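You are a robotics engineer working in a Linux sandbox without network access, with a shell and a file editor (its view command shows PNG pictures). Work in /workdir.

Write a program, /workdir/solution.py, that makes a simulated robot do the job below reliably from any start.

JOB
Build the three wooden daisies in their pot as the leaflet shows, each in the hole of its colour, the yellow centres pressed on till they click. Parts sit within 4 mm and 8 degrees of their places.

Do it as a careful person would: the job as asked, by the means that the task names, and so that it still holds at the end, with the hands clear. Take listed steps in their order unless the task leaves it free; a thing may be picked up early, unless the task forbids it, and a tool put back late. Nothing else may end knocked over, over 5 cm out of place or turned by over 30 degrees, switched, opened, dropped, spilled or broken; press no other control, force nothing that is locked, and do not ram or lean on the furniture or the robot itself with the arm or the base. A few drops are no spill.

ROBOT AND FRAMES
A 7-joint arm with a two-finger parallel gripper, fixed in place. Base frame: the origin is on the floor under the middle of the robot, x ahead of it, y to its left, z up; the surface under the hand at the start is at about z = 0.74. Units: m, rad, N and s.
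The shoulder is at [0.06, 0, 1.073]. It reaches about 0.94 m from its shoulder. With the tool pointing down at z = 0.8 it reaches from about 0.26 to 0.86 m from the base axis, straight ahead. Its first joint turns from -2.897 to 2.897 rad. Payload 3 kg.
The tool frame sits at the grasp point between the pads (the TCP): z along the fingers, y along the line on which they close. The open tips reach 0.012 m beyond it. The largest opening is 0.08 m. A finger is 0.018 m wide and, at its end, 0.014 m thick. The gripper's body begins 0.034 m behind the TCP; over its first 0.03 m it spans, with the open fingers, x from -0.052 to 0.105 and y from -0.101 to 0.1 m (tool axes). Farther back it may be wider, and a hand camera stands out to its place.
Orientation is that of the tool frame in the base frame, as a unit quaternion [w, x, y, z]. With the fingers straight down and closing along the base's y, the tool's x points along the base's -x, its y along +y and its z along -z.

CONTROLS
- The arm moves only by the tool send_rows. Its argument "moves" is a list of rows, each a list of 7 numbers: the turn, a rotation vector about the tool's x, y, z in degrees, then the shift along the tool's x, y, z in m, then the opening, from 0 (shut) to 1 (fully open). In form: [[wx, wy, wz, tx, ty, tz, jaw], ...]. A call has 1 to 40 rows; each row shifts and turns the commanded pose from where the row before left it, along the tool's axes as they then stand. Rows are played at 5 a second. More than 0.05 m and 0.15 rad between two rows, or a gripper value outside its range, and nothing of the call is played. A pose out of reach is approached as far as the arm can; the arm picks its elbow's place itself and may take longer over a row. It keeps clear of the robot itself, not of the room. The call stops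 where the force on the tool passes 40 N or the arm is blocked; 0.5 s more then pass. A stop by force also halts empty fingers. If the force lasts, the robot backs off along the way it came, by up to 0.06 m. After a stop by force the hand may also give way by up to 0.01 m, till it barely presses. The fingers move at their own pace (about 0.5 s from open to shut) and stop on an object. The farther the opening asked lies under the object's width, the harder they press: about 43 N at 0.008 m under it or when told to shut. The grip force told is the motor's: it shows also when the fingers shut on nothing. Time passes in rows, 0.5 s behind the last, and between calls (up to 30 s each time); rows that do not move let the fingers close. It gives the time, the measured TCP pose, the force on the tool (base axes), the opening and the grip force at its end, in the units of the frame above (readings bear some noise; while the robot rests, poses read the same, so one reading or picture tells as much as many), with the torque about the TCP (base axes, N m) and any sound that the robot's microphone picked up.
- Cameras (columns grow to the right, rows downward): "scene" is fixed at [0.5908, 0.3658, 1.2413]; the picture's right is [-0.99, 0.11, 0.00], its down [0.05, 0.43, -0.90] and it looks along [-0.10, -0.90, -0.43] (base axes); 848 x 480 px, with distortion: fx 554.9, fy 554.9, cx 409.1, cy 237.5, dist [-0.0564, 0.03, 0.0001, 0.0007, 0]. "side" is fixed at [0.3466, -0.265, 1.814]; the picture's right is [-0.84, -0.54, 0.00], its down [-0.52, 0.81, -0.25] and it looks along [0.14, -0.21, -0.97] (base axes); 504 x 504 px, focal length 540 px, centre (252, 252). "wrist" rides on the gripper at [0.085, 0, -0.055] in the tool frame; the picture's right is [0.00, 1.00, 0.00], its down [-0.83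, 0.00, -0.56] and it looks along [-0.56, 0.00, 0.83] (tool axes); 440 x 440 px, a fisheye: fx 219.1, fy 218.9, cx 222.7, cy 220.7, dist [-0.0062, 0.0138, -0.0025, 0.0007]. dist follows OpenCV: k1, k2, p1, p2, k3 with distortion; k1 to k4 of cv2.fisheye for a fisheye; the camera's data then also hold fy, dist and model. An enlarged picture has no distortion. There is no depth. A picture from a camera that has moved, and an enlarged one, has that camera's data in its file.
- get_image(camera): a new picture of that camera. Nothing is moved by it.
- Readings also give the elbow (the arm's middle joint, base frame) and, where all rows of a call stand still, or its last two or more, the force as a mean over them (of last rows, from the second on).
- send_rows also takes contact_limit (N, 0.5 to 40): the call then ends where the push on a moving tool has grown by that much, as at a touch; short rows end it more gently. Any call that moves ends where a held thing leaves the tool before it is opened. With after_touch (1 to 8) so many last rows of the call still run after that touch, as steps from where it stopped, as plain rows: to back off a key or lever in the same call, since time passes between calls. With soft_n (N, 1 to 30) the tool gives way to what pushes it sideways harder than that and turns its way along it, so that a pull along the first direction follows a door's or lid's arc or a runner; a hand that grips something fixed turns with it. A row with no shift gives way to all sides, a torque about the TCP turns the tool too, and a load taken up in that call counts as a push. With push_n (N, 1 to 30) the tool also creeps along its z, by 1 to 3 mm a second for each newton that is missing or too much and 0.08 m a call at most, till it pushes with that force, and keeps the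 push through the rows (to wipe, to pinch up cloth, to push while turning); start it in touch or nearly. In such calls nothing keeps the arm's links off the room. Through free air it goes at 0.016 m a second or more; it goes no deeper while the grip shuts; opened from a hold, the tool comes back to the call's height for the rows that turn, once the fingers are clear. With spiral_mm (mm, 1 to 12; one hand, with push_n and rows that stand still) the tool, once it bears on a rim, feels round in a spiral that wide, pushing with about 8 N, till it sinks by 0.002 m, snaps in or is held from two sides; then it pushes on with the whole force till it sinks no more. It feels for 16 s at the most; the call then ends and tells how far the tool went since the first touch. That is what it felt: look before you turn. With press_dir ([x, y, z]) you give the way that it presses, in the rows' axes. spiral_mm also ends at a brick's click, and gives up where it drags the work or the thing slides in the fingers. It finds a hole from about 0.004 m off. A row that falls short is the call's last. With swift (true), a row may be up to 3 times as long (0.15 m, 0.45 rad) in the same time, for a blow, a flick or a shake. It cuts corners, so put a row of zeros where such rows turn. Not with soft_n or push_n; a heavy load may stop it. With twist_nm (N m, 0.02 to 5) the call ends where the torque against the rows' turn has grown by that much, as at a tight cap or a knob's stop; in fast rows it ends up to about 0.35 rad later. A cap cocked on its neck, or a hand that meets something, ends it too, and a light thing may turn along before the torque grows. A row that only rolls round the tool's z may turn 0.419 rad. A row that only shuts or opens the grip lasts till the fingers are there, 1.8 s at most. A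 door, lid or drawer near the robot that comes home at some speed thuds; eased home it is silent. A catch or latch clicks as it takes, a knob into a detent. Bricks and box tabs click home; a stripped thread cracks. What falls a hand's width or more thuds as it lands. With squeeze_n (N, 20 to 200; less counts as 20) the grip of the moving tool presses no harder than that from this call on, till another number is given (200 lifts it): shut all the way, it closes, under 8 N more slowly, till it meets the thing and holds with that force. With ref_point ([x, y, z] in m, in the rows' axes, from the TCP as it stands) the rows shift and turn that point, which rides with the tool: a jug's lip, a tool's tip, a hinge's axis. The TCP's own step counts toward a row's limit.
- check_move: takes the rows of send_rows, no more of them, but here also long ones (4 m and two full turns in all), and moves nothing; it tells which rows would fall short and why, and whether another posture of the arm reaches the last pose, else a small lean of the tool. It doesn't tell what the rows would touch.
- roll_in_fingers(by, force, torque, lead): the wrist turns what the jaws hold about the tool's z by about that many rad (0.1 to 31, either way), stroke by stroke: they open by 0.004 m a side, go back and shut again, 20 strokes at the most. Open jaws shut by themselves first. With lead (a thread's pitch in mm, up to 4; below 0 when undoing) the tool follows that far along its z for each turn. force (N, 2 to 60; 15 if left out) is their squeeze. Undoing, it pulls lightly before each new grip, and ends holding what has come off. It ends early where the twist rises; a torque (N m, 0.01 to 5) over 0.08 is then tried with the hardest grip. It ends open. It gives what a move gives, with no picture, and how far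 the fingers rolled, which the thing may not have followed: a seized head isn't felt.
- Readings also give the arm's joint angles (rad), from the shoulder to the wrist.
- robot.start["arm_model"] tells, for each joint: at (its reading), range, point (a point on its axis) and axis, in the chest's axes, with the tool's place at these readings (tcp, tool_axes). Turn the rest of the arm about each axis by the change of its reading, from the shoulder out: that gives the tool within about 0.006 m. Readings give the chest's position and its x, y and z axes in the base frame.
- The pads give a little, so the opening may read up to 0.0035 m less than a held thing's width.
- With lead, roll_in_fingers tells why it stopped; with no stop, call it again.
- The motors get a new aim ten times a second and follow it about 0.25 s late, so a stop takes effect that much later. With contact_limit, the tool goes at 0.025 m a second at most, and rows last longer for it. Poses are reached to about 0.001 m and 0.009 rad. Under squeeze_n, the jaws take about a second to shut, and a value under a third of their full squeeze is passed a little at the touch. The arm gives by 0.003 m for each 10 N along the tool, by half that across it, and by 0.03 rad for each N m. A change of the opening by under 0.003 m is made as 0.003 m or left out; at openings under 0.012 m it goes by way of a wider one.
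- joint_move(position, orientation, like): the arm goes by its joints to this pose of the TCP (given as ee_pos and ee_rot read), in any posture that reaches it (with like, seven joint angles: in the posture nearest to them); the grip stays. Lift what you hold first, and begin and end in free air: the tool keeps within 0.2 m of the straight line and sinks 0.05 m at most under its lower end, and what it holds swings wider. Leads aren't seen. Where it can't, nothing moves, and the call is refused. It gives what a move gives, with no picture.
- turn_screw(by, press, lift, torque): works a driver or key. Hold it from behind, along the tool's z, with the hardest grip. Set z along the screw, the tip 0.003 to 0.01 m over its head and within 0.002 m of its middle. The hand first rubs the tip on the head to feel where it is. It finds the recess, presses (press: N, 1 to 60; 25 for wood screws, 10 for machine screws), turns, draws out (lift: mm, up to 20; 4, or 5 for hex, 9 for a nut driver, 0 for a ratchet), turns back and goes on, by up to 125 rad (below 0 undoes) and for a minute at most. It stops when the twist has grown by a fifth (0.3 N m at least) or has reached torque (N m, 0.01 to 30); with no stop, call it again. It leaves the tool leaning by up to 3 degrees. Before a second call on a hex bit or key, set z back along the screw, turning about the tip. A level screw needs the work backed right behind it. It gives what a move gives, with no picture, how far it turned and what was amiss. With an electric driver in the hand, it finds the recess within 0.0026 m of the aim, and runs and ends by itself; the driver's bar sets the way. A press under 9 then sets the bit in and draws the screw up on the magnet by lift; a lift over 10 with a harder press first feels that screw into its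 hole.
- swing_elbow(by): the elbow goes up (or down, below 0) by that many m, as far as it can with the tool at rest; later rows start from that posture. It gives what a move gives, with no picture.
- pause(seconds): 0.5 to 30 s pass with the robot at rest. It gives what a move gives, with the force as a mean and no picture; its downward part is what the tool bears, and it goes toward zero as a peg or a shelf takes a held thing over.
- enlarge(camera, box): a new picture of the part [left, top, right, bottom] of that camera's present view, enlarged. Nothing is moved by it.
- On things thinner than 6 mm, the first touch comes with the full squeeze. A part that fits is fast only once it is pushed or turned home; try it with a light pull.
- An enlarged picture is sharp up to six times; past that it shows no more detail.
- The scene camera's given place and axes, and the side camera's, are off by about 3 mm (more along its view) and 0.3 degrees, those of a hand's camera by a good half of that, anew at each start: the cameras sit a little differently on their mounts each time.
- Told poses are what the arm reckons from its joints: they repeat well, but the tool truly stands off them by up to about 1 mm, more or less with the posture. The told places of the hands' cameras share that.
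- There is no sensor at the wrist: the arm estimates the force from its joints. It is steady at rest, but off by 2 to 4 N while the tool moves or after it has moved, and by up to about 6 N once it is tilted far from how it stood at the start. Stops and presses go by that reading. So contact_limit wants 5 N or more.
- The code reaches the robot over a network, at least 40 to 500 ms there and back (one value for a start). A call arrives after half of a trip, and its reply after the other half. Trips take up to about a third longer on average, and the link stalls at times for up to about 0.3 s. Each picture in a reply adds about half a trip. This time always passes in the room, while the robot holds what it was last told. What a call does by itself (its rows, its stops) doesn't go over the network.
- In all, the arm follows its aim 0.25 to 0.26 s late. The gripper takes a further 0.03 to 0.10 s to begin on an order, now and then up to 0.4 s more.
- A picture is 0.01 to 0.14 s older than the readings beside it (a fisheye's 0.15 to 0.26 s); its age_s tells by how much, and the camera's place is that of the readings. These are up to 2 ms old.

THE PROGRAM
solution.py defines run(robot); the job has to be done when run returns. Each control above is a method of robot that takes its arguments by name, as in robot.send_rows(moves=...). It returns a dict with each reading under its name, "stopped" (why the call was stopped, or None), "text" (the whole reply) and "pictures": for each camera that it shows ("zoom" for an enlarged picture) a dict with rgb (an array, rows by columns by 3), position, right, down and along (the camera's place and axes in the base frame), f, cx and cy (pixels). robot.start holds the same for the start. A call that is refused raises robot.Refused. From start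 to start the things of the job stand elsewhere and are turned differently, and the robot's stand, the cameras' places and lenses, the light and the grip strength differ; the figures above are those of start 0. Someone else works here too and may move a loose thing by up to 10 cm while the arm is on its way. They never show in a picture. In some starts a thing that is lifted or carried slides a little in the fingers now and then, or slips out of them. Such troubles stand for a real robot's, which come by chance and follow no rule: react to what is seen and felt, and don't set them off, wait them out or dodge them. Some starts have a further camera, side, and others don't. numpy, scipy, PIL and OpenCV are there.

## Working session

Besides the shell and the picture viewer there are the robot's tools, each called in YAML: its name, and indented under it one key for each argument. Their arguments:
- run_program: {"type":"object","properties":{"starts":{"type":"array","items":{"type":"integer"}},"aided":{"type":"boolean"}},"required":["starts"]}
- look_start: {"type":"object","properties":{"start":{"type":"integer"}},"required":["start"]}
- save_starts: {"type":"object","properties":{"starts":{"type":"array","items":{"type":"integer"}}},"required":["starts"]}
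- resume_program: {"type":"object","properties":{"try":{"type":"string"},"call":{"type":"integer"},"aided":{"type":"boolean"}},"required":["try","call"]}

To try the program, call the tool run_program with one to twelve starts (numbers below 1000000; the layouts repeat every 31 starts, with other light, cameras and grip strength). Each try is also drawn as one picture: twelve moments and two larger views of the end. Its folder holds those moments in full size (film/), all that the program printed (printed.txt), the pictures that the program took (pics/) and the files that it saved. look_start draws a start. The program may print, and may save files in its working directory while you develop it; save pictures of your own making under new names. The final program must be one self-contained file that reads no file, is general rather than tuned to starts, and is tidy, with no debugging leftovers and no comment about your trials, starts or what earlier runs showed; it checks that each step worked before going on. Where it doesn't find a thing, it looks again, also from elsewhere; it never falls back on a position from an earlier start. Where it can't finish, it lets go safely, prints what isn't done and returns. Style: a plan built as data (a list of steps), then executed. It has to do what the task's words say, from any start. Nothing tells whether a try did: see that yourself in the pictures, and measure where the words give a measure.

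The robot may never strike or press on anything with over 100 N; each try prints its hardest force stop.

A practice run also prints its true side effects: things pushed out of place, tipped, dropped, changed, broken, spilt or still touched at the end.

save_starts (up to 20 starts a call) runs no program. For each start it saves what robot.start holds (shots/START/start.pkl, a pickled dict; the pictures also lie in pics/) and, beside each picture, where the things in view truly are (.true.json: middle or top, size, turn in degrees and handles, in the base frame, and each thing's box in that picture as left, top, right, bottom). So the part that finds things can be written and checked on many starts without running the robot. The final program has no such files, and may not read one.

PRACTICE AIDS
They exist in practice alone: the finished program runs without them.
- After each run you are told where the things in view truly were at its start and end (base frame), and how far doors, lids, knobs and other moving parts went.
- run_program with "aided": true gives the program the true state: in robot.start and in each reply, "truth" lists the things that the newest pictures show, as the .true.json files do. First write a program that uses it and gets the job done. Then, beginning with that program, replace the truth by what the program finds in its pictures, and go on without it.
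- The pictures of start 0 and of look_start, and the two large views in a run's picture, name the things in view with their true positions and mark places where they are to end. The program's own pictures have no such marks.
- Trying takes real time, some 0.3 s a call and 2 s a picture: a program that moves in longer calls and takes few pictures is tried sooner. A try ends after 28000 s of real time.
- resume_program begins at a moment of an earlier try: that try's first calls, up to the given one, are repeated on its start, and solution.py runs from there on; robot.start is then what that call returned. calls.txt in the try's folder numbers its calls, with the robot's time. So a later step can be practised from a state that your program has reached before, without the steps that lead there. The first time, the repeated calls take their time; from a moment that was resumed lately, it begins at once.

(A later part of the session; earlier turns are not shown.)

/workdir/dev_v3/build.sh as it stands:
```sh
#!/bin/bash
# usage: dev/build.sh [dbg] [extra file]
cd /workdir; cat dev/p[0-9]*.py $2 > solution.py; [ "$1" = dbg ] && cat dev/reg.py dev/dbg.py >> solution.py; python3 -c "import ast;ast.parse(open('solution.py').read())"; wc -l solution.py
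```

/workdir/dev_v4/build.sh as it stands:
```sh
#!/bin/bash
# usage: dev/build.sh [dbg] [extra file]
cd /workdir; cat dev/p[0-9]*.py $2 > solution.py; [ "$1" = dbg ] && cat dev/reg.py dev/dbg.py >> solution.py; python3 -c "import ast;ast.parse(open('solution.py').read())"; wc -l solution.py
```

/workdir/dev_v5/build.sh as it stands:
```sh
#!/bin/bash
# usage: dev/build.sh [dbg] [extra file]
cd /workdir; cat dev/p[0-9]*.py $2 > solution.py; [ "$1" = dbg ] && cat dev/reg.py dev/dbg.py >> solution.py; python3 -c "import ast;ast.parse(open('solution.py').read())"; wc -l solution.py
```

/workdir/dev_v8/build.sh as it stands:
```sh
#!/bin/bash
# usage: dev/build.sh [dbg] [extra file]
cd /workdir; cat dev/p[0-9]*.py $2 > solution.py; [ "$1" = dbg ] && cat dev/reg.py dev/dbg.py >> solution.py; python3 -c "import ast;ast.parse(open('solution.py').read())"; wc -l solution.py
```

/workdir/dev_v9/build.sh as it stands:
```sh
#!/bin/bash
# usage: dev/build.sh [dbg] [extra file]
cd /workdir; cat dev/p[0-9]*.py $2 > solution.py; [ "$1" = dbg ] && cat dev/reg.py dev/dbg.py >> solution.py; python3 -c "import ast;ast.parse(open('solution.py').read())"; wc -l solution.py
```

View /tmp/m.png

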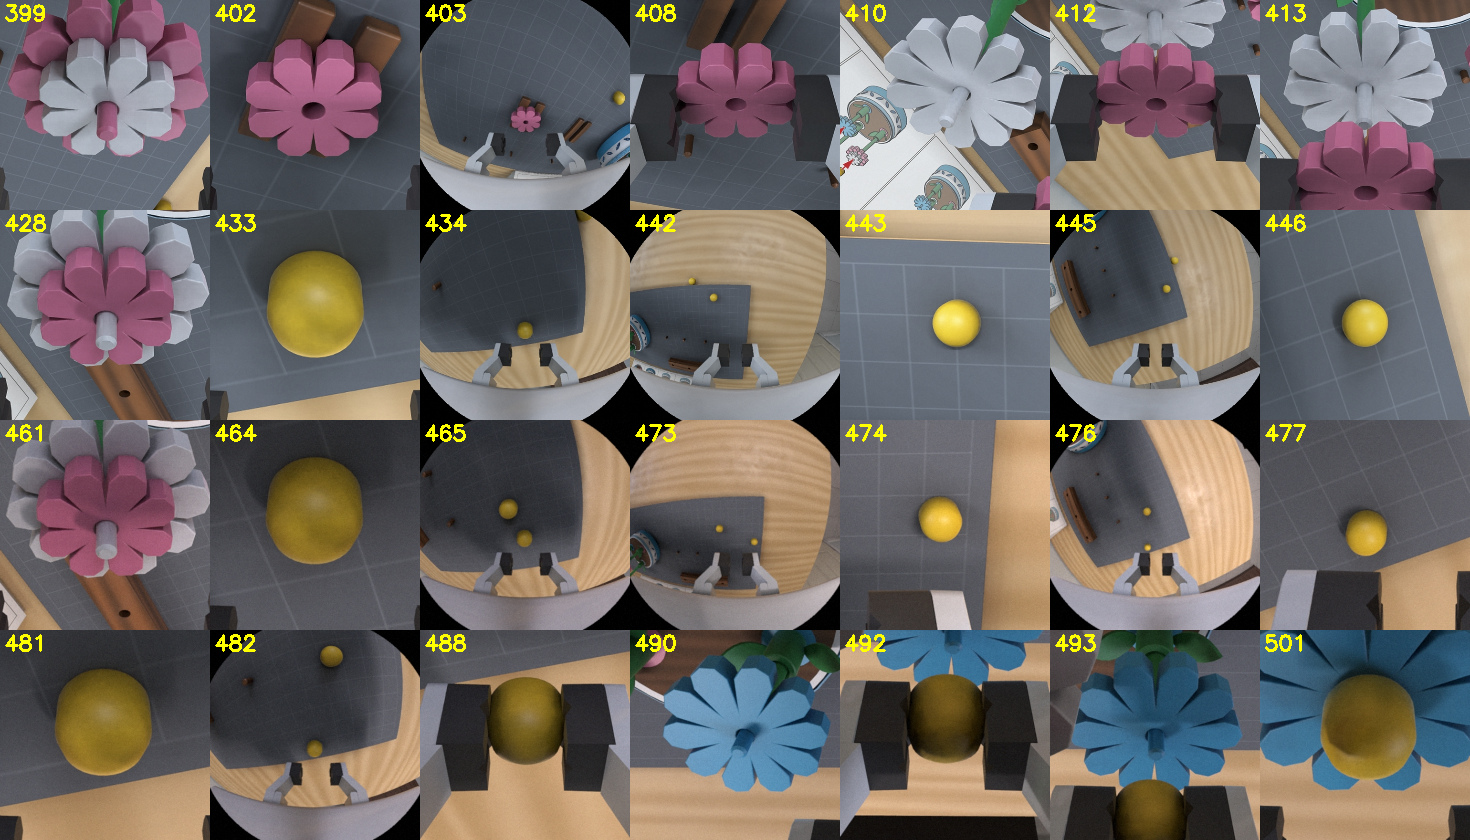

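```bash
cd /workdir && dev/build.sh && python3 /tmp/lint.py | grep -v "unused local"; dev/build.sh dbg
```

```text
2355 solution.py
unused top ['run']
unused attrs []
Convex []
Shape []
Grip []
Kind []
View []
Chain []
Room []
Grasp []
Mishap []
Hand []
Part []
Patch []
Scene []
Lookout ['survey']
Choice []
Builder ['realign', 'press', 'inspect', 'make_room', 'put_away', 'withdraw']
Step []
2475 solution.py
```

run_program:
  starts: [130,131,144,149,152,155]
  aided: true

```text
start 130: the program ran to its end; ended at 978 s after 566 calls; force stops 0; side effects: none; picture: runs/047_start130/film.png
truly, at the start (base frame, m): short stem middle [0.75, 0.12, 0.804], turned -90.0 degrees; leaf sleeve middle [0.787, 0.109, 0.762], turned -80.0 degrees; large blue bloom middle [0.765, 0.004, 0.756], turned 80.0 degrees; medium stem middle [0.75, 0.19, 0.818], turned -90.0 degrees; leaf sleeve middle [0.64, 0.19, 0.762], turned 0.0 degrees; large pink bloom middle [0.669, -0.364, 0.756], turned 17.0 degrees; small white bloom middle [0.635, -0.19, 0.759], turned -90.0 degrees; long stem middle [0.75, 0.26, 0.833], turned -90.0 degrees; leaf sleeve middle [0.698, 0.261, 0.762], turned 118.0 degrees; large white bloom middle [0.827, -0.309, 0.753], turned -54.0 degrees; small pink bloom middle [0.635, -0.275, 0.759], turned -90.0 degrees; daisy centre middle [0.54, 0.12, 0.756], turned -90.0 degrees; daisy centre middle [0.406, 0.182, 0.747], turned -68.0 degrees; daisy centre middle [0.495, 0.257, 0.756], turned 104.0 degrees; daisy pot middle [0.63, -0.03, 0.777], turned -90.0 degrees; daisy work board middle [0.65, -0.03, 0.756], turned -90.0 degrees
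truly, at the end (base frame, m): short stem middle [0.61, -0.065, 0.832], turned -105.0 degrees; leaf sleeve middle [0.67, -0.03, 0.818], turned 30.0 degrees; large blue bloom middle [0.61, -0.066, 0.867], turned -18.0 degrees; medium stem middle [0.611, 0.005, 0.846], turned -165.0 degrees; leaf sleeve middle [0.61, -0.065, 0.818], turned 90.0 degrees; large pink bloom middle [0.61, 0.006, 0.887], turned 54.0 degrees; small white bloom middle [0.611, 0.005, 0.898], turned -45.0 degrees; long stem middle [0.671, -0.03, 0.861], turned -107.0 degrees; leaf sleeve middle [0.611, 0.005, 0.818], turned -30.0 degrees; large white bloom middle [0.671, -0.03, 0.917], turned 54.0 degrees; small pink bloom middle [0.67, -0.03, 0.928], turned -90.0 degrees; daisy centre middle [0.611, 0.005, 0.91], turned -117.0 degrees; daisy centre middle [0.671, -0.03, 0.94], turned -42.0 degrees; daisy centre middle [0.61, -0.065, 0.882], turned -153.0 degrees; daisy pot middle [0.63, -0.03, 0.777], turned -90.0 degrees; daisy work board middle [0.65, -0.03, 0.756], turned -90.0 degrees
mount the leaf sleeve of the white daisy: the leaf sleeve has slid in the fingers
mount the yellow centre of the white daisy: the yellow centre is not where it was
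The three daisies are built.

start 131: the program ran to its end; ended at 707 s after 560 calls; force stops 0; side effects: none; picture: runs/047_start131/film.png
truly, at the start (base frame, m): short stem middle [0.8, 0.07, 0.804], turned -90.0 degrees; leaf sleeve middle [0.751, 0.085, 0.762], turned 31.0 degrees; large blue bloom middle [0.823, -0.022, 0.756], turned 48.0 degrees; medium stem middle [0.8, 0.14, 0.818], turned -90.0 degrees; leaf sleeve middle [0.847, -0.105, 0.762], turned -76.0 degrees; large pink bloom middle [0.752, -0.486, 0.756], turned -103.0 degrees; small white bloom middle [0.685, -0.24, 0.759], turned -90.0 degrees; long stem middle [0.8, 0.21, 0.833], turned -90.0 degrees; leaf sleeve middle [0.857, 0.259, 0.762], turned -134.0 degrees; large white bloom middle [0.861, -0.353, 0.756], turned -99.0 degrees; small pink bloom middle [0.685, -0.325, 0.759], turned -90.0 degrees; daisy centre middle [0.59, 0.07, 0.756], turned -90.0 degrees; daisy centre middle [0.51, 0.197, 0.747], turned -132.0 degrees; daisy centre middle [0.59, 0.21, 0.756], turned -90.0 degrees; daisy pot middle [0.68, -0.08, 0.777], turned -90.0 degrees
truly, at the end (base frame, m): short stem middle [0.66, -0.115, 0.832], turned -105.0 degrees; leaf sleeve middle [0.66, -0.115, 0.818], turned 90.0 degrees; large blue bloom middle [0.659, -0.116, 0.867], turned 162.0 degrees; medium stem middle [0.66, -0.045, 0.846], turned -105.0 degrees; leaf sleeve middle [0.661, -0.045, 0.818], turned 150.0 degrees; large pink bloom middle [0.66, -0.045, 0.887], turned -162.0 degrees; small white bloom middle [0.661, -0.045, 0.898], turned -133.0 degrees; long stem middle [0.72, -0.08, 0.861], turned -75.0 degrees; leaf sleeve middle [0.72, -0.08, 0.818], turned 30.0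 degrees; large white bloom middle [0.721, -0.08, 0.917], turned -18.0 degrees; small pink bloom middle [0.72, -0.08, 0.928], turned -90.0 degrees; daisy centre middle [0.66, -0.045, 0.91], turned -119.0 degrees; daisy centre middle [0.72, -0.08, 0.94], turned -100.0 degrees; daisy centre middle [0.66, -0.115, 0.882], turned 35.0 degrees; daisy pot middle [0.68, -0.08, 0.777], turned -90.0 degrees; daisy work board middle [0.7, -0.08, 0.756], turned -90.0 degrees
mount the large white bloom of the white daisy: the large white bloom has slid in the fingers
The three daisies are built.

start 144: the program ran to its end; ended at 630 s after 522 calls; force stops 0; side effects: none; picture: runs/047_start144/film.png
truly, at the start (base frame, m): short stem middle [0.75, 0.07, 0.804], turned -90.0 degrees; leaf sleeve middle [0.778, 0.013, 0.762], turned 101.0 degrees; large blue bloom middle [0.779, -0.186, 0.756], turned 58.0 degrees; medium stem middle [0.75, 0.14, 0.818], turned -90.0 degrees; leaf sleeve middle [0.667, 0.105, 0.762], turned -108.0 degrees; large pink bloom middle [0.633, -0.428, 0.756], turned -150.0 degrees; small white bloom middle [0.635, -0.24, 0.759], turned -90.0 degrees; long stem middle [0.75, 0.21, 0.833], turned -90.0 degrees; leaf sleeve middle [0.632, 0.293, 0.762], turned -179.0 degrees; large white bloom middle [0.727, -0.5, 0.748], turned -18.0 degrees; small pink bloom middle [0.635, -0.325, 0.759], turned -90.0 degrees; daisy centre middle [0.54, 0.07, 0.756], turned -90.0 degrees; daisy centre middle [0.499, 0.202, 0.756], turned -143.0 degrees; daisy centre middle [0.56, 0.204, 0.756], turned -22.0 degrees; daisy pot middle [0.63, -0.08, 0.777], turned -90.0 degrees; daisy work board middle [0.65, -0.08, 0.756], turned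 -90.0 degrees
truly, at the end (base frame, m): short stem middle [0.61, -0.115, 0.832], turned 165.0 degrees; leaf sleeve middle [0.669, -0.08, 0.818], turned -150.0 degrees; large blue bloom middle [0.61, -0.114, 0.867], turned 90.0 degrees; medium stem middle [0.61, -0.045, 0.846], turned -90.0 degrees; leaf sleeve middle [0.609, -0.115, 0.818], turned -90.0 degrees; large pink bloom middle [0.61, -0.045, 0.887], turned -126.0 degrees; small white bloom middle [0.61, -0.045, 0.898], turned 180.0 degrees; long stem middle [0.67, -0.08, 0.861], turned -61.0 degrees; leaf sleeve middle [0.61, -0.045, 0.818], turned 150.0 degrees; large white bloom middle [0.67, -0.08, 0.917], turned -54.0 degrees; small pink bloom middle [0.67, -0.079, 0.928], turned -90.0 degrees; daisy centre middle [0.67, -0.08, 0.94], turned -103.0 degrees; daisy centre middle [0.61, -0.045, 0.91], turned 173.0 degrees; daisy centre middle [0.61, -0.115, 0.882], turned 99.0 degrees; daisy pot middle [0.63, -0.08, 0.777], turned -90.0 degrees; daisy work board middle [0.65, -0.08, 0.756], turned -90.0 degrees
mount the large white bloom of the white daisy: the white stem does not show
The three daisies are built.

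start 149: the program ran to its end; ended at 729 s after 529 calls; force stops 0; side effects: none; picture: runs/047_start149/film.png
truly, at the start (base frame, m): short stem middle [0.75, 0.12, 0.804], turned -90.0 degrees; leaf sleeve middle [0.78, -0.095, 0.762], turned 24.0 degrees; large blue bloom middle [0.753, -0.226, 0.756], turned 33.0 degrees; medium stem middle [0.75, 0.19, 0.818], turned -90.0 degrees; leaf sleeve middle [0.764, 0.022, 0.762], turned 34.0 degrees; large pink bloom middle [0.804, -0.353, 0.756], turned -172.0 degrees; small white bloom middle [0.635, -0.19, 0.759], turned -90.0 degrees; long stem middle [0.75, 0.26, 0.833], turned -90.0 degrees; leaf sleeve middle [0.717, 0.293, 0.762], turned 161.0 degrees; large white bloom middle [0.723, -0.403, 0.756], turned 162.0 degrees; small pink bloom middle [0.635, -0.275, 0.759], turned -90.0 degrees; daisy centre middle [0.54, 0.12, 0.756], turned -90.0 degrees; daisy centre middle [0.54, 0.19, 0.756], turned -90.0 degrees; daisy centre middle [0.562, 0.347, 0.756], turned 146.0 degrees
truly, at the end (base frame, m): short stem middle [0.61, -0.065, 0.832], turned 180.0 degrees; leaf sleeve middle [0.67, -0.029, 0.818], turned 26.0 degrees; large blue bloom middle [0.61, -0.065, 0.867], turned 18.0 degrees; medium stem middle [0.61, 0.005, 0.846], turned 180.0 degrees; leaf sleeve middle [0.609, 0.005, 0.818], turned 149.0 degrees; large pink bloom middle [0.61, 0.005, 0.887], turned 162.0 degrees; small white bloom middle [0.61, 0.005, 0.898], turned -45.0 degrees; long stem middle [0.67, -0.029, 0.861], turned -45.0 degrees; leaf sleeve middle [0.61, -0.065, 0.818], turned 90.0 degrees; large white bloom middle [0.671, -0.03, 0.917], turned -162.0 degrees; small pink bloom middle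 [0.67, -0.029, 0.928], turned -90.0 degrees; daisy centre middle [0.671, -0.029, 0.94], turned -101.0 degrees; daisy centre middle [0.61, 0.005, 0.91], turned -136.0 degrees; daisy centre middle [0.61, -0.065, 0.882], turned -109.0 degrees; daisy pot middle [0.63, -0.03, 0.777], turned -90.0 degrees; daisy work board middle [0.65, -0.03, 0.756], turned -90.0 degrees
The three daisies are built.

start 152: the program ran to its end; ended at 697 s after 538 calls; force stops 0; side effects: none; picture: runs/047_start152/film.png
truly, at the start (base frame, m): short stem middle [0.75, 0.17, 0.804], turned -90.0 degrees; leaf sleeve middle [0.8, 0.23, 0.762], turned 75.0 degrees; large blue bloom middle [0.75, -0.09, 0.756], turned 8.0 degrees; medium stem middle [0.75, 0.24, 0.818], turned -90.0 degrees; leaf sleeve middle [0.77, 0.09, 0.762], turned -131.0 degrees; large pink bloom middle [0.832, -0.319, 0.748], turned 26.0 degrees; small white bloom middle [0.635, -0.14, 0.759], turned -90.0 degrees; long stem middle [0.75, 0.31, 0.833], turned -90.0 degrees; leaf sleeve middle [0.684, 0.402, 0.762], turned 63.0 degrees; large white bloom middle [0.73, -0.215, 0.756], turned 92.0 degrees; small pink bloom middle [0.635, -0.225, 0.759], turned -90.0 degrees; daisy centre middle [0.53, -0.08, 0.756], turned -64.0 degrees; daisy centre middle [0.411, 0.292, 0.747], turned 92.0 degrees; daisy centre middle [0.524, 0.277, 0.756], turned 19.0 degrees; daisy pot middle [0.63, 0.02, 0.777], turned -90.0 degrees
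truly, at the end (base frame, m): short stem middle [0.61, -0.015, 0.832], turned -75.0 degrees; leaf sleeve middle [0.671, 0.02, 0.818], turned 29.0 degrees; large blue bloom middle [0.61, -0.014, 0.867], turned 18.0 degrees; medium stem middle [0.61, 0.055, 0.846], turned -90.0 degrees; leaf sleeve middle [0.609, 0.055, 0.818], turned -30.0 degrees; large pink bloom middle [0.61, 0.055, 0.887], turned -54.0 degrees; small white bloom middle [0.61, 0.055, 0.898], turned -45.0 degrees; long stem middle [0.67, 0.021, 0.861], turned -75.0 degrees; leaf sleeve middle [0.61, -0.014, 0.818], turned 90.0 degrees; large white bloom middle [0.67, 0.021, 0.917], turned 126.0 degrees; small pink bloom middle [0.67, 0.02, 0.928], turned -45.0 degrees; daisy centre middle [0.61, 0.055, 0.91], turned -67.0 degrees; daisy centre middle [0.67, 0.021, 0.94], turned 45.0 degrees; daisy centre middle [0.61, -0.015, 0.882], turned 126.0 degrees; daisy pot middle [0.63, 0.02, 0.777], turned -90.0 degrees; daisy work board middle [0.65, 0.02, 0.756], turned -90.0 degrees
The three daisies are built.

start 155: the program ran to its end; ended at 731 s after 545 calls; force stops 0; side effects: none; picture: runs/047_start155/film.png
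truly, at the start (base frame, m): short stem middle [0.65, -0.481, 0.804], turned -135.0 degrees; leaf sleeve middle [0.623, -0.452, 0.762], turned 70.0 degrees; large blue bloom middle [0.602, -0.562, 0.756], turned -153.0 degrees; medium stem middle [0.7, -0.431, 0.818], turned -135.0 degrees; leaf sleeve middle [0.56, -0.44, 0.762], turned 81.0 degrees; large pink bloom middle [0.224, -0.735, 0.756], turned -83.0 degrees; small white bloom middle [0.35, -0.619, 0.759], turned -135.0 degrees; long stem middle [0.749, -0.382, 0.833], turned -135.0 degrees; leaf sleeve middle [0.807, -0.347, 0.762], turned -148.0 degrees; large white bloom middle [0.324, -0.828, 0.756], turned -177.0 degrees; small pink bloom middle [0.29, -0.679, 0.759], turned -135.0 degrees; daisy centre middle [0.502, -0.332, 0.756], turned -135.0 degrees; daisy centre middle [0.551, -0.283, 0.756], turned -135.0 degrees; daisy centre middle [0.463, -0.153, 0.747], turned -117.0 degrees; daisy pot middle [0.46, -0.502, 0.777], turned -135.0 degrees
truly, at the end (base frame, m): short stem middle [0.42, -0.513, 0.832], turned -166.0 degrees; leaf sleeve middle [0.488, -0.531, 0.818], turned -15.0 degrees; large blue bloom middle [0.421, -0.513, 0.867], turned -171.0 degrees; medium stem middle [0.47, -0.463, 0.846], turned 135.0 degrees; leaf sleeve middle [0.421, -0.512, 0.818], turned -135.0 degrees; large pink bloom middle [0.47, -0.462, 0.887], turned -135.0 degrees; small white bloom middle [0.47, -0.463, 0.898], turned 180.0 degrees; long stem middle [0.488, -0.531, 0.861], turned -150.0 degrees; leaf sleeve middle [0.47, -0.463, 0.818], turned -75.0 degrees; large white bloom middle [0.488, -0.532, 0.917], turned 81.0 degrees; small pink bloom middle [0.488, -0.532, 0.928], turned -135.0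 degrees; daisy centre middle [0.47, -0.463, 0.91], turned -162.0 degrees; daisy centre middle [0.42, -0.513, 0.882], turned -12.0 degrees; daisy centre middle [0.488, -0.532, 0.94], turned -152.0 degrees; daisy pot middle [0.46, -0.502, 0.777], turned -135.0 degrees; daisy work board middle [0.474, -0.516, 0.756], turned -135.0 degrees
mount the leaf sleeve of the blue daisy: the leaf sleeve has slid in the fingers
mount the leaf sleeve of the white daisy: the leaf sleeve has slid in the fingers
mount the yellow centre of the blue daisy: the yellow centre lies otherwise than it seemed
The three daisies are built.
```

```bash
cd /workdir && ls && grep -h measure_spins runs/047_*/log.txt 2>/dev/null | head -40; ls runs | tail -20
```

```text
dev
dev_v1
dev_v2
dev_v3
dev_v4
dev_v5
dev_v6
dev_v7
dev_v8
dev_v9
ed.py
lg.sh
mont.py
mt.py
pics
runs
shots
solution.py
start0
t_79.py
t_80.py
t_81.py
t_ch.py
t_dist.py
t_f2.py
t_flip.py
t_hold.py
t_hold2.py
t_hold3.py
t_id.py
t_idall.py
t_leaf.py
t_lp.py
t_mc.py
t_mc2.py
t_mc3.py
t_miss.py
t_nudge.py
t_r.py
t_rest.py
t_sc.py
t_sh.py
t_sh2.py
t_sl.py
t_wh.py
t_wp.py
t_wp2.py
tab.py
[  827 c343]   fit#97 measure_spins leaf sleeve n=2 score 0.60 [669.6 -30.  805. ] lean 0.2 spin 30.4 moved [-0.24 -0.13  0.84] [-0.28 -0.23  0.17] err [-0.43 -0.03  0.02] (true yaw 30.0 tilt 0)
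[  827 c343]   fit#98 measure_spins large white bloom n=2 score 0.80 [670.2 -30.6 909. ] lean 0.2 spin -54.0 moved [ 0.08 -0.48 -0.18] [-0.12 -0.09 17.98] err [ 0.25  0.42 -0.99] (true yaw 54.0 tilt 0)
[ 1054 c439]   fit#117 measure_spins leaf sleeve n=2 score 0.62 [609.2 -64.6 804.9] lean 0.4 spin -90.9 moved [-0.61  0.09  0.25] [ 0.37  0.05 -1.33] err [-0.84  0.34 -0.08] (true yaw 90.0 tilt 0)
[ 1056 c439]   fit#118 measure_spins leaf sleeve n=2 score 0.53 [610.2   4.7 805. ] lean 0.2 spin -30.4 moved [ 0.26 -0.49  0.56] [0.02 0.22 0.2 ] err [-0.73 -0.29  0.03] (true yaw -30.0 tilt 0)
[ 1057 c439]   fit#119 measure_spins leaf sleeve n=2 score 0.61 [669.8 -30.2 804.4] lean 0.7 spin 30.5 moved [-0.03 -0.33  0.21] [-0.35 -0.57  0.13] err [-0.39 -0.19 -0.6 ] (true yaw 30.0 tilt 0)
[ 1058 c439]   fit#120 measure_spins large blue bloom n=2 score 0.77 [609.7 -65.5 859.3] lean 0.4 spin -90.3 moved [-0.13 -0.72 -0.35] [-0.21  0.29  0.05] err [-0.25  0.51 -0.68] (true yaw -18.0 tilt 0)
[ 1058 c439]   fit#121 measure_spins large pink bloom n=2 score 0.76 [610.    5.5 878.9] lean 0.4 spin -89.6 moved [-0.    0.31 -0.54] [-0.16 -0.31 -0.06] err [-0.   -0.42 -1.07] (true yaw 54.0 tilt 0)
[ 1059 c439]   fit#122 measure_spins large white bloom n=2 score 0.67 [670.3 -30.9 908.9] lean 0.2 spin -54.0 moved [ 0.53 -1.   -0.31] [-0.24 -0.04  0.03] err [ 0.34  0.16 -1.12] (true yaw 54.0 tilt 0)
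[ 1059 c439]   fit#123 measure_spins small white bloom n=2 score 0.81 [610.2   5.1 893.1] lean 0.3 spin -90.1 moved [ 0.21 -0.17 -0.41] [-0.17 -0.26 -0.06] err [ 0.2   0.08 -0.93] (true yaw -45.0 tilt 0)
[ 1059 c439]   fit#124 measure_spins small pink bloom n=2 score 0.60 [669.8 -30.5 923. ] lean 0.4 spin -89.6 moved [ 0.03 -0.63 -0.2 ] [-0.3   0.3   0.05] err [-0.16  0.48 -1.01] (true yaw -90.0 tilt 0)
[ 1201 c497]   fit#131 measure_spins leaf sleeve n=2 score 0.61 [609.2 -64.5 805.1] lean 0.5 spin -90.7 moved [-0.61  0.23  0.45] [-0.19  0.48  0.24] err [-0.71  0.38  0.12] (true yaw 90.0 tilt 0)
[ 1202 c497]   fit#132 measure_spins leaf sleeve n=2 score 0.55 [609.9   4.7 804.9] lean 0.6 spin -30.3 moved [-0.08 -0.51  0.43] [-0.4   0.51  0.09] err [-0.96 -0.27 -0.1 ] (true yaw -30.0 tilt 0)
[ 1203 c497]   fit#133 measure_spins leaf sleeve n=2 score 0.61 [669.8 -30.3 804.4] lean 0.7 spin 30.5 moved [-0.   -0.4   0.22] [-0.34 -0.59  0.01] err [-0.37 -0.26 -0.6 ] (true yaw 30.0 tilt 0)
[ 1204 c497]   fit#134 measure_spins large blue bloom n=2 score 0.77 [609.8 -65.6 859.2] lean 0.4 spin -90.3 moved [-0.1  -0.83 -0.48] [-0.28  0.28 -0.01] err [-0.21  0.4  -0.81] (true yaw -18.0 tilt 0)
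[ 1204 c497]   fit#135 measure_spins large pink bloom n=2 score 0.75 [610.2   5.6 878.9] lean 0.3 spin -89.6 moved [ 0.2   0.36 -0.52] [-0.16 -0.27  0.02] err [ 0.2  -0.38 -1.05] (true yaw 54.0 tilt 0)
[ 1205 c497]   fit#136 measure_spins large white bloom n=2 score 0.67 [670.3 -30.9 908.9] lean 0.2 spin -54.0 moved [ 0.47 -1.08 -0.26] [-0.22  0.03 -0.02] err [ 0.29  0.07 -1.07] (true yaw 54.0 tilt 0)
[ 1205 c497]   fit#137 measure_spins small white bloom n=2 score 0.79 [610.3   5.1 893. ] lean 0.4 spin -90.1 moved [ 0.35 -0.11 -0.49] [-0.25 -0.36  0.01] err [-0.65  0.15 -1.01] (true yaw -45.0 tilt 0)
[ 1205 c497]   fit#138 measure_spins small pink bloom n=2 score 0.61 [670.  -30.6 922.8] lean 0.2 spin -89.6 moved [ 0.23 -0.72 -0.42] [ 0.06  0.23 -0.01] err [ 0.02  0.4  -1.24] (true yaw -90.0 tilt 0)
[ 1339 c557]   fit#152 measure_spins leaf sleeve n=2 score 0.63 [609.2 -64.3 805. ] lean 0.7 spin -90.1 moved [-0.64  0.46  0.33] [-0.67  0.25  0.55] err [-0.63  0.67  0.  ] (true yaw 90.0 tilt 0)
[ 1340 c557]   fit#153 measure_spins leaf sleeve n=2 score 0.52 [609.9   4.8 804.8] lean 0.6 spin -30.3 moved [-0.12 -0.41  0.33] [-0.37  0.46 -0.01] err [-1.01 -0.16 -0.2 ] (true yaw -30.0 tilt 0)
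[ 1342 c557]   fit#154 measure_spins leaf sleeve n=2 score 0.60 [669.8 -30.1 804.2] lean 0.6 spin 30.5 moved [-0.   -0.26  0.03] [-0.36 -0.52 -0.01] err [-0.36 -0.11 -0.78] (true yaw 30.0 tilt 0)
[ 1342 c557]   fit#155 measure_spins large blue bloom n=2 score 0.76 [609.7 -65.4 859.1] lean 0.4 spin -90.3 moved [-0.16 -0.7  -0.55] [-0.25  0.25 -0.  ] err [-0.28  0.53 -0.88] (true yaw -18.0 tilt 0)
[ 1343 c557]   fit#156 measure_spins large pink bloom n=2 score 0.76 [610.1   5.8 878.9] lean 0.2 spin -89.6 moved [ 0.13  0.53 -0.59] [-0.1  -0.22  0.01] err [ 0.12 -0.21 -1.12] (true yaw 54.0 tilt 0)
[ 1343 c557]   fit#157 measure_spins large white bloom n=2 score 0.68 [670.5 -30.4 909. ] lean 0.4 spin -54.0 moved [ 0.72 -0.5  -0.2 ] [-0.36 -0.09  0.01] err [-0.46 -0.33 -1.01] (true yaw 54.0 tilt 0)
[ 1343 c557]   fit#158 measure_spins small white bloom n=2 score 0.79 [610.3   5.3 893. ] lean 0.3 spin -90.1 moved [ 0.34  0.04 -0.49] [-0.17 -0.27  0.02] err [-0.67  0.29 -1.01] (true yaw -45.0 tilt 0)
[ 1344 c557]   fit#159 measure_spins small pink bloom n=2 score 0.54 [670.4 -30.  922.6] lean 0.2 spin -89.6 moved [ 0.66 -0.14 -0.62] [-0.23 -0.05 -0.02] err [ 0.47  0.   -1.43] (true yaw -90.0 tilt 0)
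[  893 c447]   fit#122 measure_spins leaf sleeve n=2 score 0.62 [ 660.2 -113.5  804.3] lean 0.7 spin -89.8 moved [-0.25  0.89  0.41] [ 0.62 -0.34 -0.47] err [ 0.09  1.57 -0.71] (true yaw 90.0 tilt 0)
[  895 c447]   fit#123 measure_spins leaf sleeve n=2 score 0.57 [660.4 -44.2 804. ] lean 1.4 spin -29.2 moved [-0.11  0.41  0.21] [-1.1   0.81  1.08] err [-0.34  0.89 -0.96] (true yaw 150.0 tilt 0)
[  896 c447]   fit#124 measure_spins leaf sleeve n=2 score 0.60 [720.  -79.4 803.8] lean 0.8 spin 30.4 moved [-0.3  -0.07  0.03] [-0.22 -0.74  0.17] err [-0.13  0.54 -1.17] (true yaw 30.0 tilt 0)
[  897 c447]   fit#125 measure_spins large blue bloom n=2 score 0.76 [ 659.6 -115.   858.5] lean 0.5 spin -90.5 moved [-0.87 -0.59 -0.39] [0.08 0.48 0.17] err [-0.39  0.95 -1.51] (true yaw 162.0 tilt 0)
[  898 c447]   fit#126 measure_spins large pink bloom n=2 score 0.74 [660.1 -44.4 878.4] lean 0.2 spin -89.6 moved [-0.38  0.24 -0.42] [0.06 0.19 0.25] err [ 0.1   0.57 -1.59] (true yaw -162.0 tilt 0)
[  898 c447]   fit#127 measure_spins large white bloom n=2 score 0.69 [720.3 -79.3 908.7] lean 0.4 spin -89.8 moved [ 0.    0.08 -0.12] [-0.35  0.25 -0.02] err [ 0.38  0.69 -1.33] (true yaw -18.0 tilt 0)
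[  899 c447]   fit#128 measure_spins small white bloom n=2 score 0.79 [660.9 -44.6 892.4] lean 0.2 spin -88.4 moved [ 0.46  0.02 -0.4 ] [0.08 0.18 0.08] err [-0.06  0.36 -1.57] (true yaw -133.0 tilt 0)
[  899 c447]   fit#129 measure_spins small pink bloom n=2 score 0.58 [720.1 -79.8 922.4] lean 0.2 spin -90.5 moved [-0.22 -0.47 -0.39] [-0.06  0.21  0.01] err [ 0.12  0.16 -1.59] (true yaw -91.0 tilt 0)
[  993 c500]   fit#136 measure_spins leaf sleeve n=2 score 0.64 [ 660.1 -113.9  804.3] lean 0.7 spin -90.1 moved [-0.37  0.54  0.37] [ 0.67 -0.01 -0.29] err [-0.04  1.14 -0.74] (true yaw 90.0 tilt 0)
[  994 c500]   fit#137 measure_spins leaf sleeve n=2 score 0.55 [660.3 -44.6 804. ] lean 1.2 spin -29.3 moved [-0.15  0.03  0.15] [-1.    0.63 -0.16] err [-0.43  0.51 -1.01] (true yaw 150.0 tilt 0)
[  995 c500]   fit#138 measure_spins leaf sleeve n=2 score 0.61 [720.  -79.7 803.6] lean 0.9 spin 30.4 moved [-0.33 -0.34 -0.16] [-0.34 -0.81 -0.03] err [-0.19  0.28 -1.37] (true yaw 30.0 tilt 0)
[  996 c500]   fit#139 measure_spins large blue bloom n=2 score 0.75 [ 659.5 -115.1  858.4] lean 0.5 spin -90.5 moved [-0.98 -0.75 -0.48] [ 0.14  0.46 -0.01] err [ 0.48  0.79 -1.59] (true yaw 162.0 tilt 0)
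[  996 c500]   fit#140 measure_spins large pink bloom n=2 score 0.72 [660.  -44.4 878.3] lean 0.2 spin -89.7 moved [-0.45  0.21 -0.52] [ 0.13  0.16 -0.04] err [ 0.02  0.54 -1.68] (true yaw -162.0 tilt 0)
[  997 c500]   fit#141 measure_spins large white bloom n=2 score 0.70 [720.3 -79.4 908.4] lean 0.4 spin -89.8 moved [-0.03 -0.05 -0.36] [-0.32  0.24  0.02] err [ 0.35  0.56 -1.57] (true yaw -18.0 tilt 0)
036_start29
036_start30
037_start23
037_start24
037_start27
038_start27
039_start27
040_start27
041_start27
042_start27
043_start27
044_start27
045_start27
046_start27
047_start130
047_start131
047_start144
047_start149
047_start152
047_start155
```

```bash
cd /workdir && cp -r dev dev_v10 && dev/build.sh && wc -l solution.py && python3 /tmp/lint.py; python3 -m py_compile solution.py && grep -nE "open\(|truth|pickle|imwrite|dbg|log\(" solution.py | head -20; grep -n "print(" solution.py
```

```text
2355 solution.py
2355 solution.py
unused top ['run']
unused local circle radius
unused local circle z
unused local turned sides
unused local petals z0
unused local petals z1
unused local petals colour
unused local petals corners
unused local sleeve root
unused local sleeve across
unused local sleeve face
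unused local finger_marks a
unused local finger_marks b
unused local hand_solids opening
unused local likeness hue
unused local slopes soft
unused local slopes gain
unused local fit screens
unused local fit held
unused local fit most
unused local best_fit shape
unused local best_fit arguments
unused local best_fit options
unused local outer_skin spacing
unused local hand_skin opening
unused local straight start
unused local route low
unused local follow jaw
unused local solids but
unused local loose kind
unused local without part
unused local missing have
unused local stack daisy
unused local resting_poses away
unused local look_at room
unused local find_stems seat
unused local find_stems views
unused local find_leaflet overviews
unused local search_table distance
unused local search_table side
unused local free_spots kind
unused local free_spots room
unused local choices detour_cost
unused local search tips
unused local search spins
unused local shoves now
unused local fetch daisy
unused local fetch detour_cost
unused local load_solids tool
unused local measure_daisy plumb
unused local find_on_seat spins
unused local fell_on_seat middle
unused local leaf_pushes leaf
unused local leaf_pushes tips
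unused local twist costs
unused local inspect within
unused attrs []
Convex []
Shape []
Grip []
Kind []
View []
Chain []
Room []
Grasp []
Mishap []
Hand []
Part []
Patch []
Scene []
Lookout ['survey']
Choice []
Builder ['realign', 'press', 'inspect', 'make_room', 'put_away', 'withdraw']
Step []
448:            soft = cv2.GaussianBlur(np.log(self.rgb + 20), (0, 0), blur)
2339:            print(f'{step}: {mishap}')
2351:            print('Not done:', '; '.join(map(str, PLAN[done:])))
2355:    print('Not done: ' + '; '.join(askew) if askew else 'The three daisies are built.')
```

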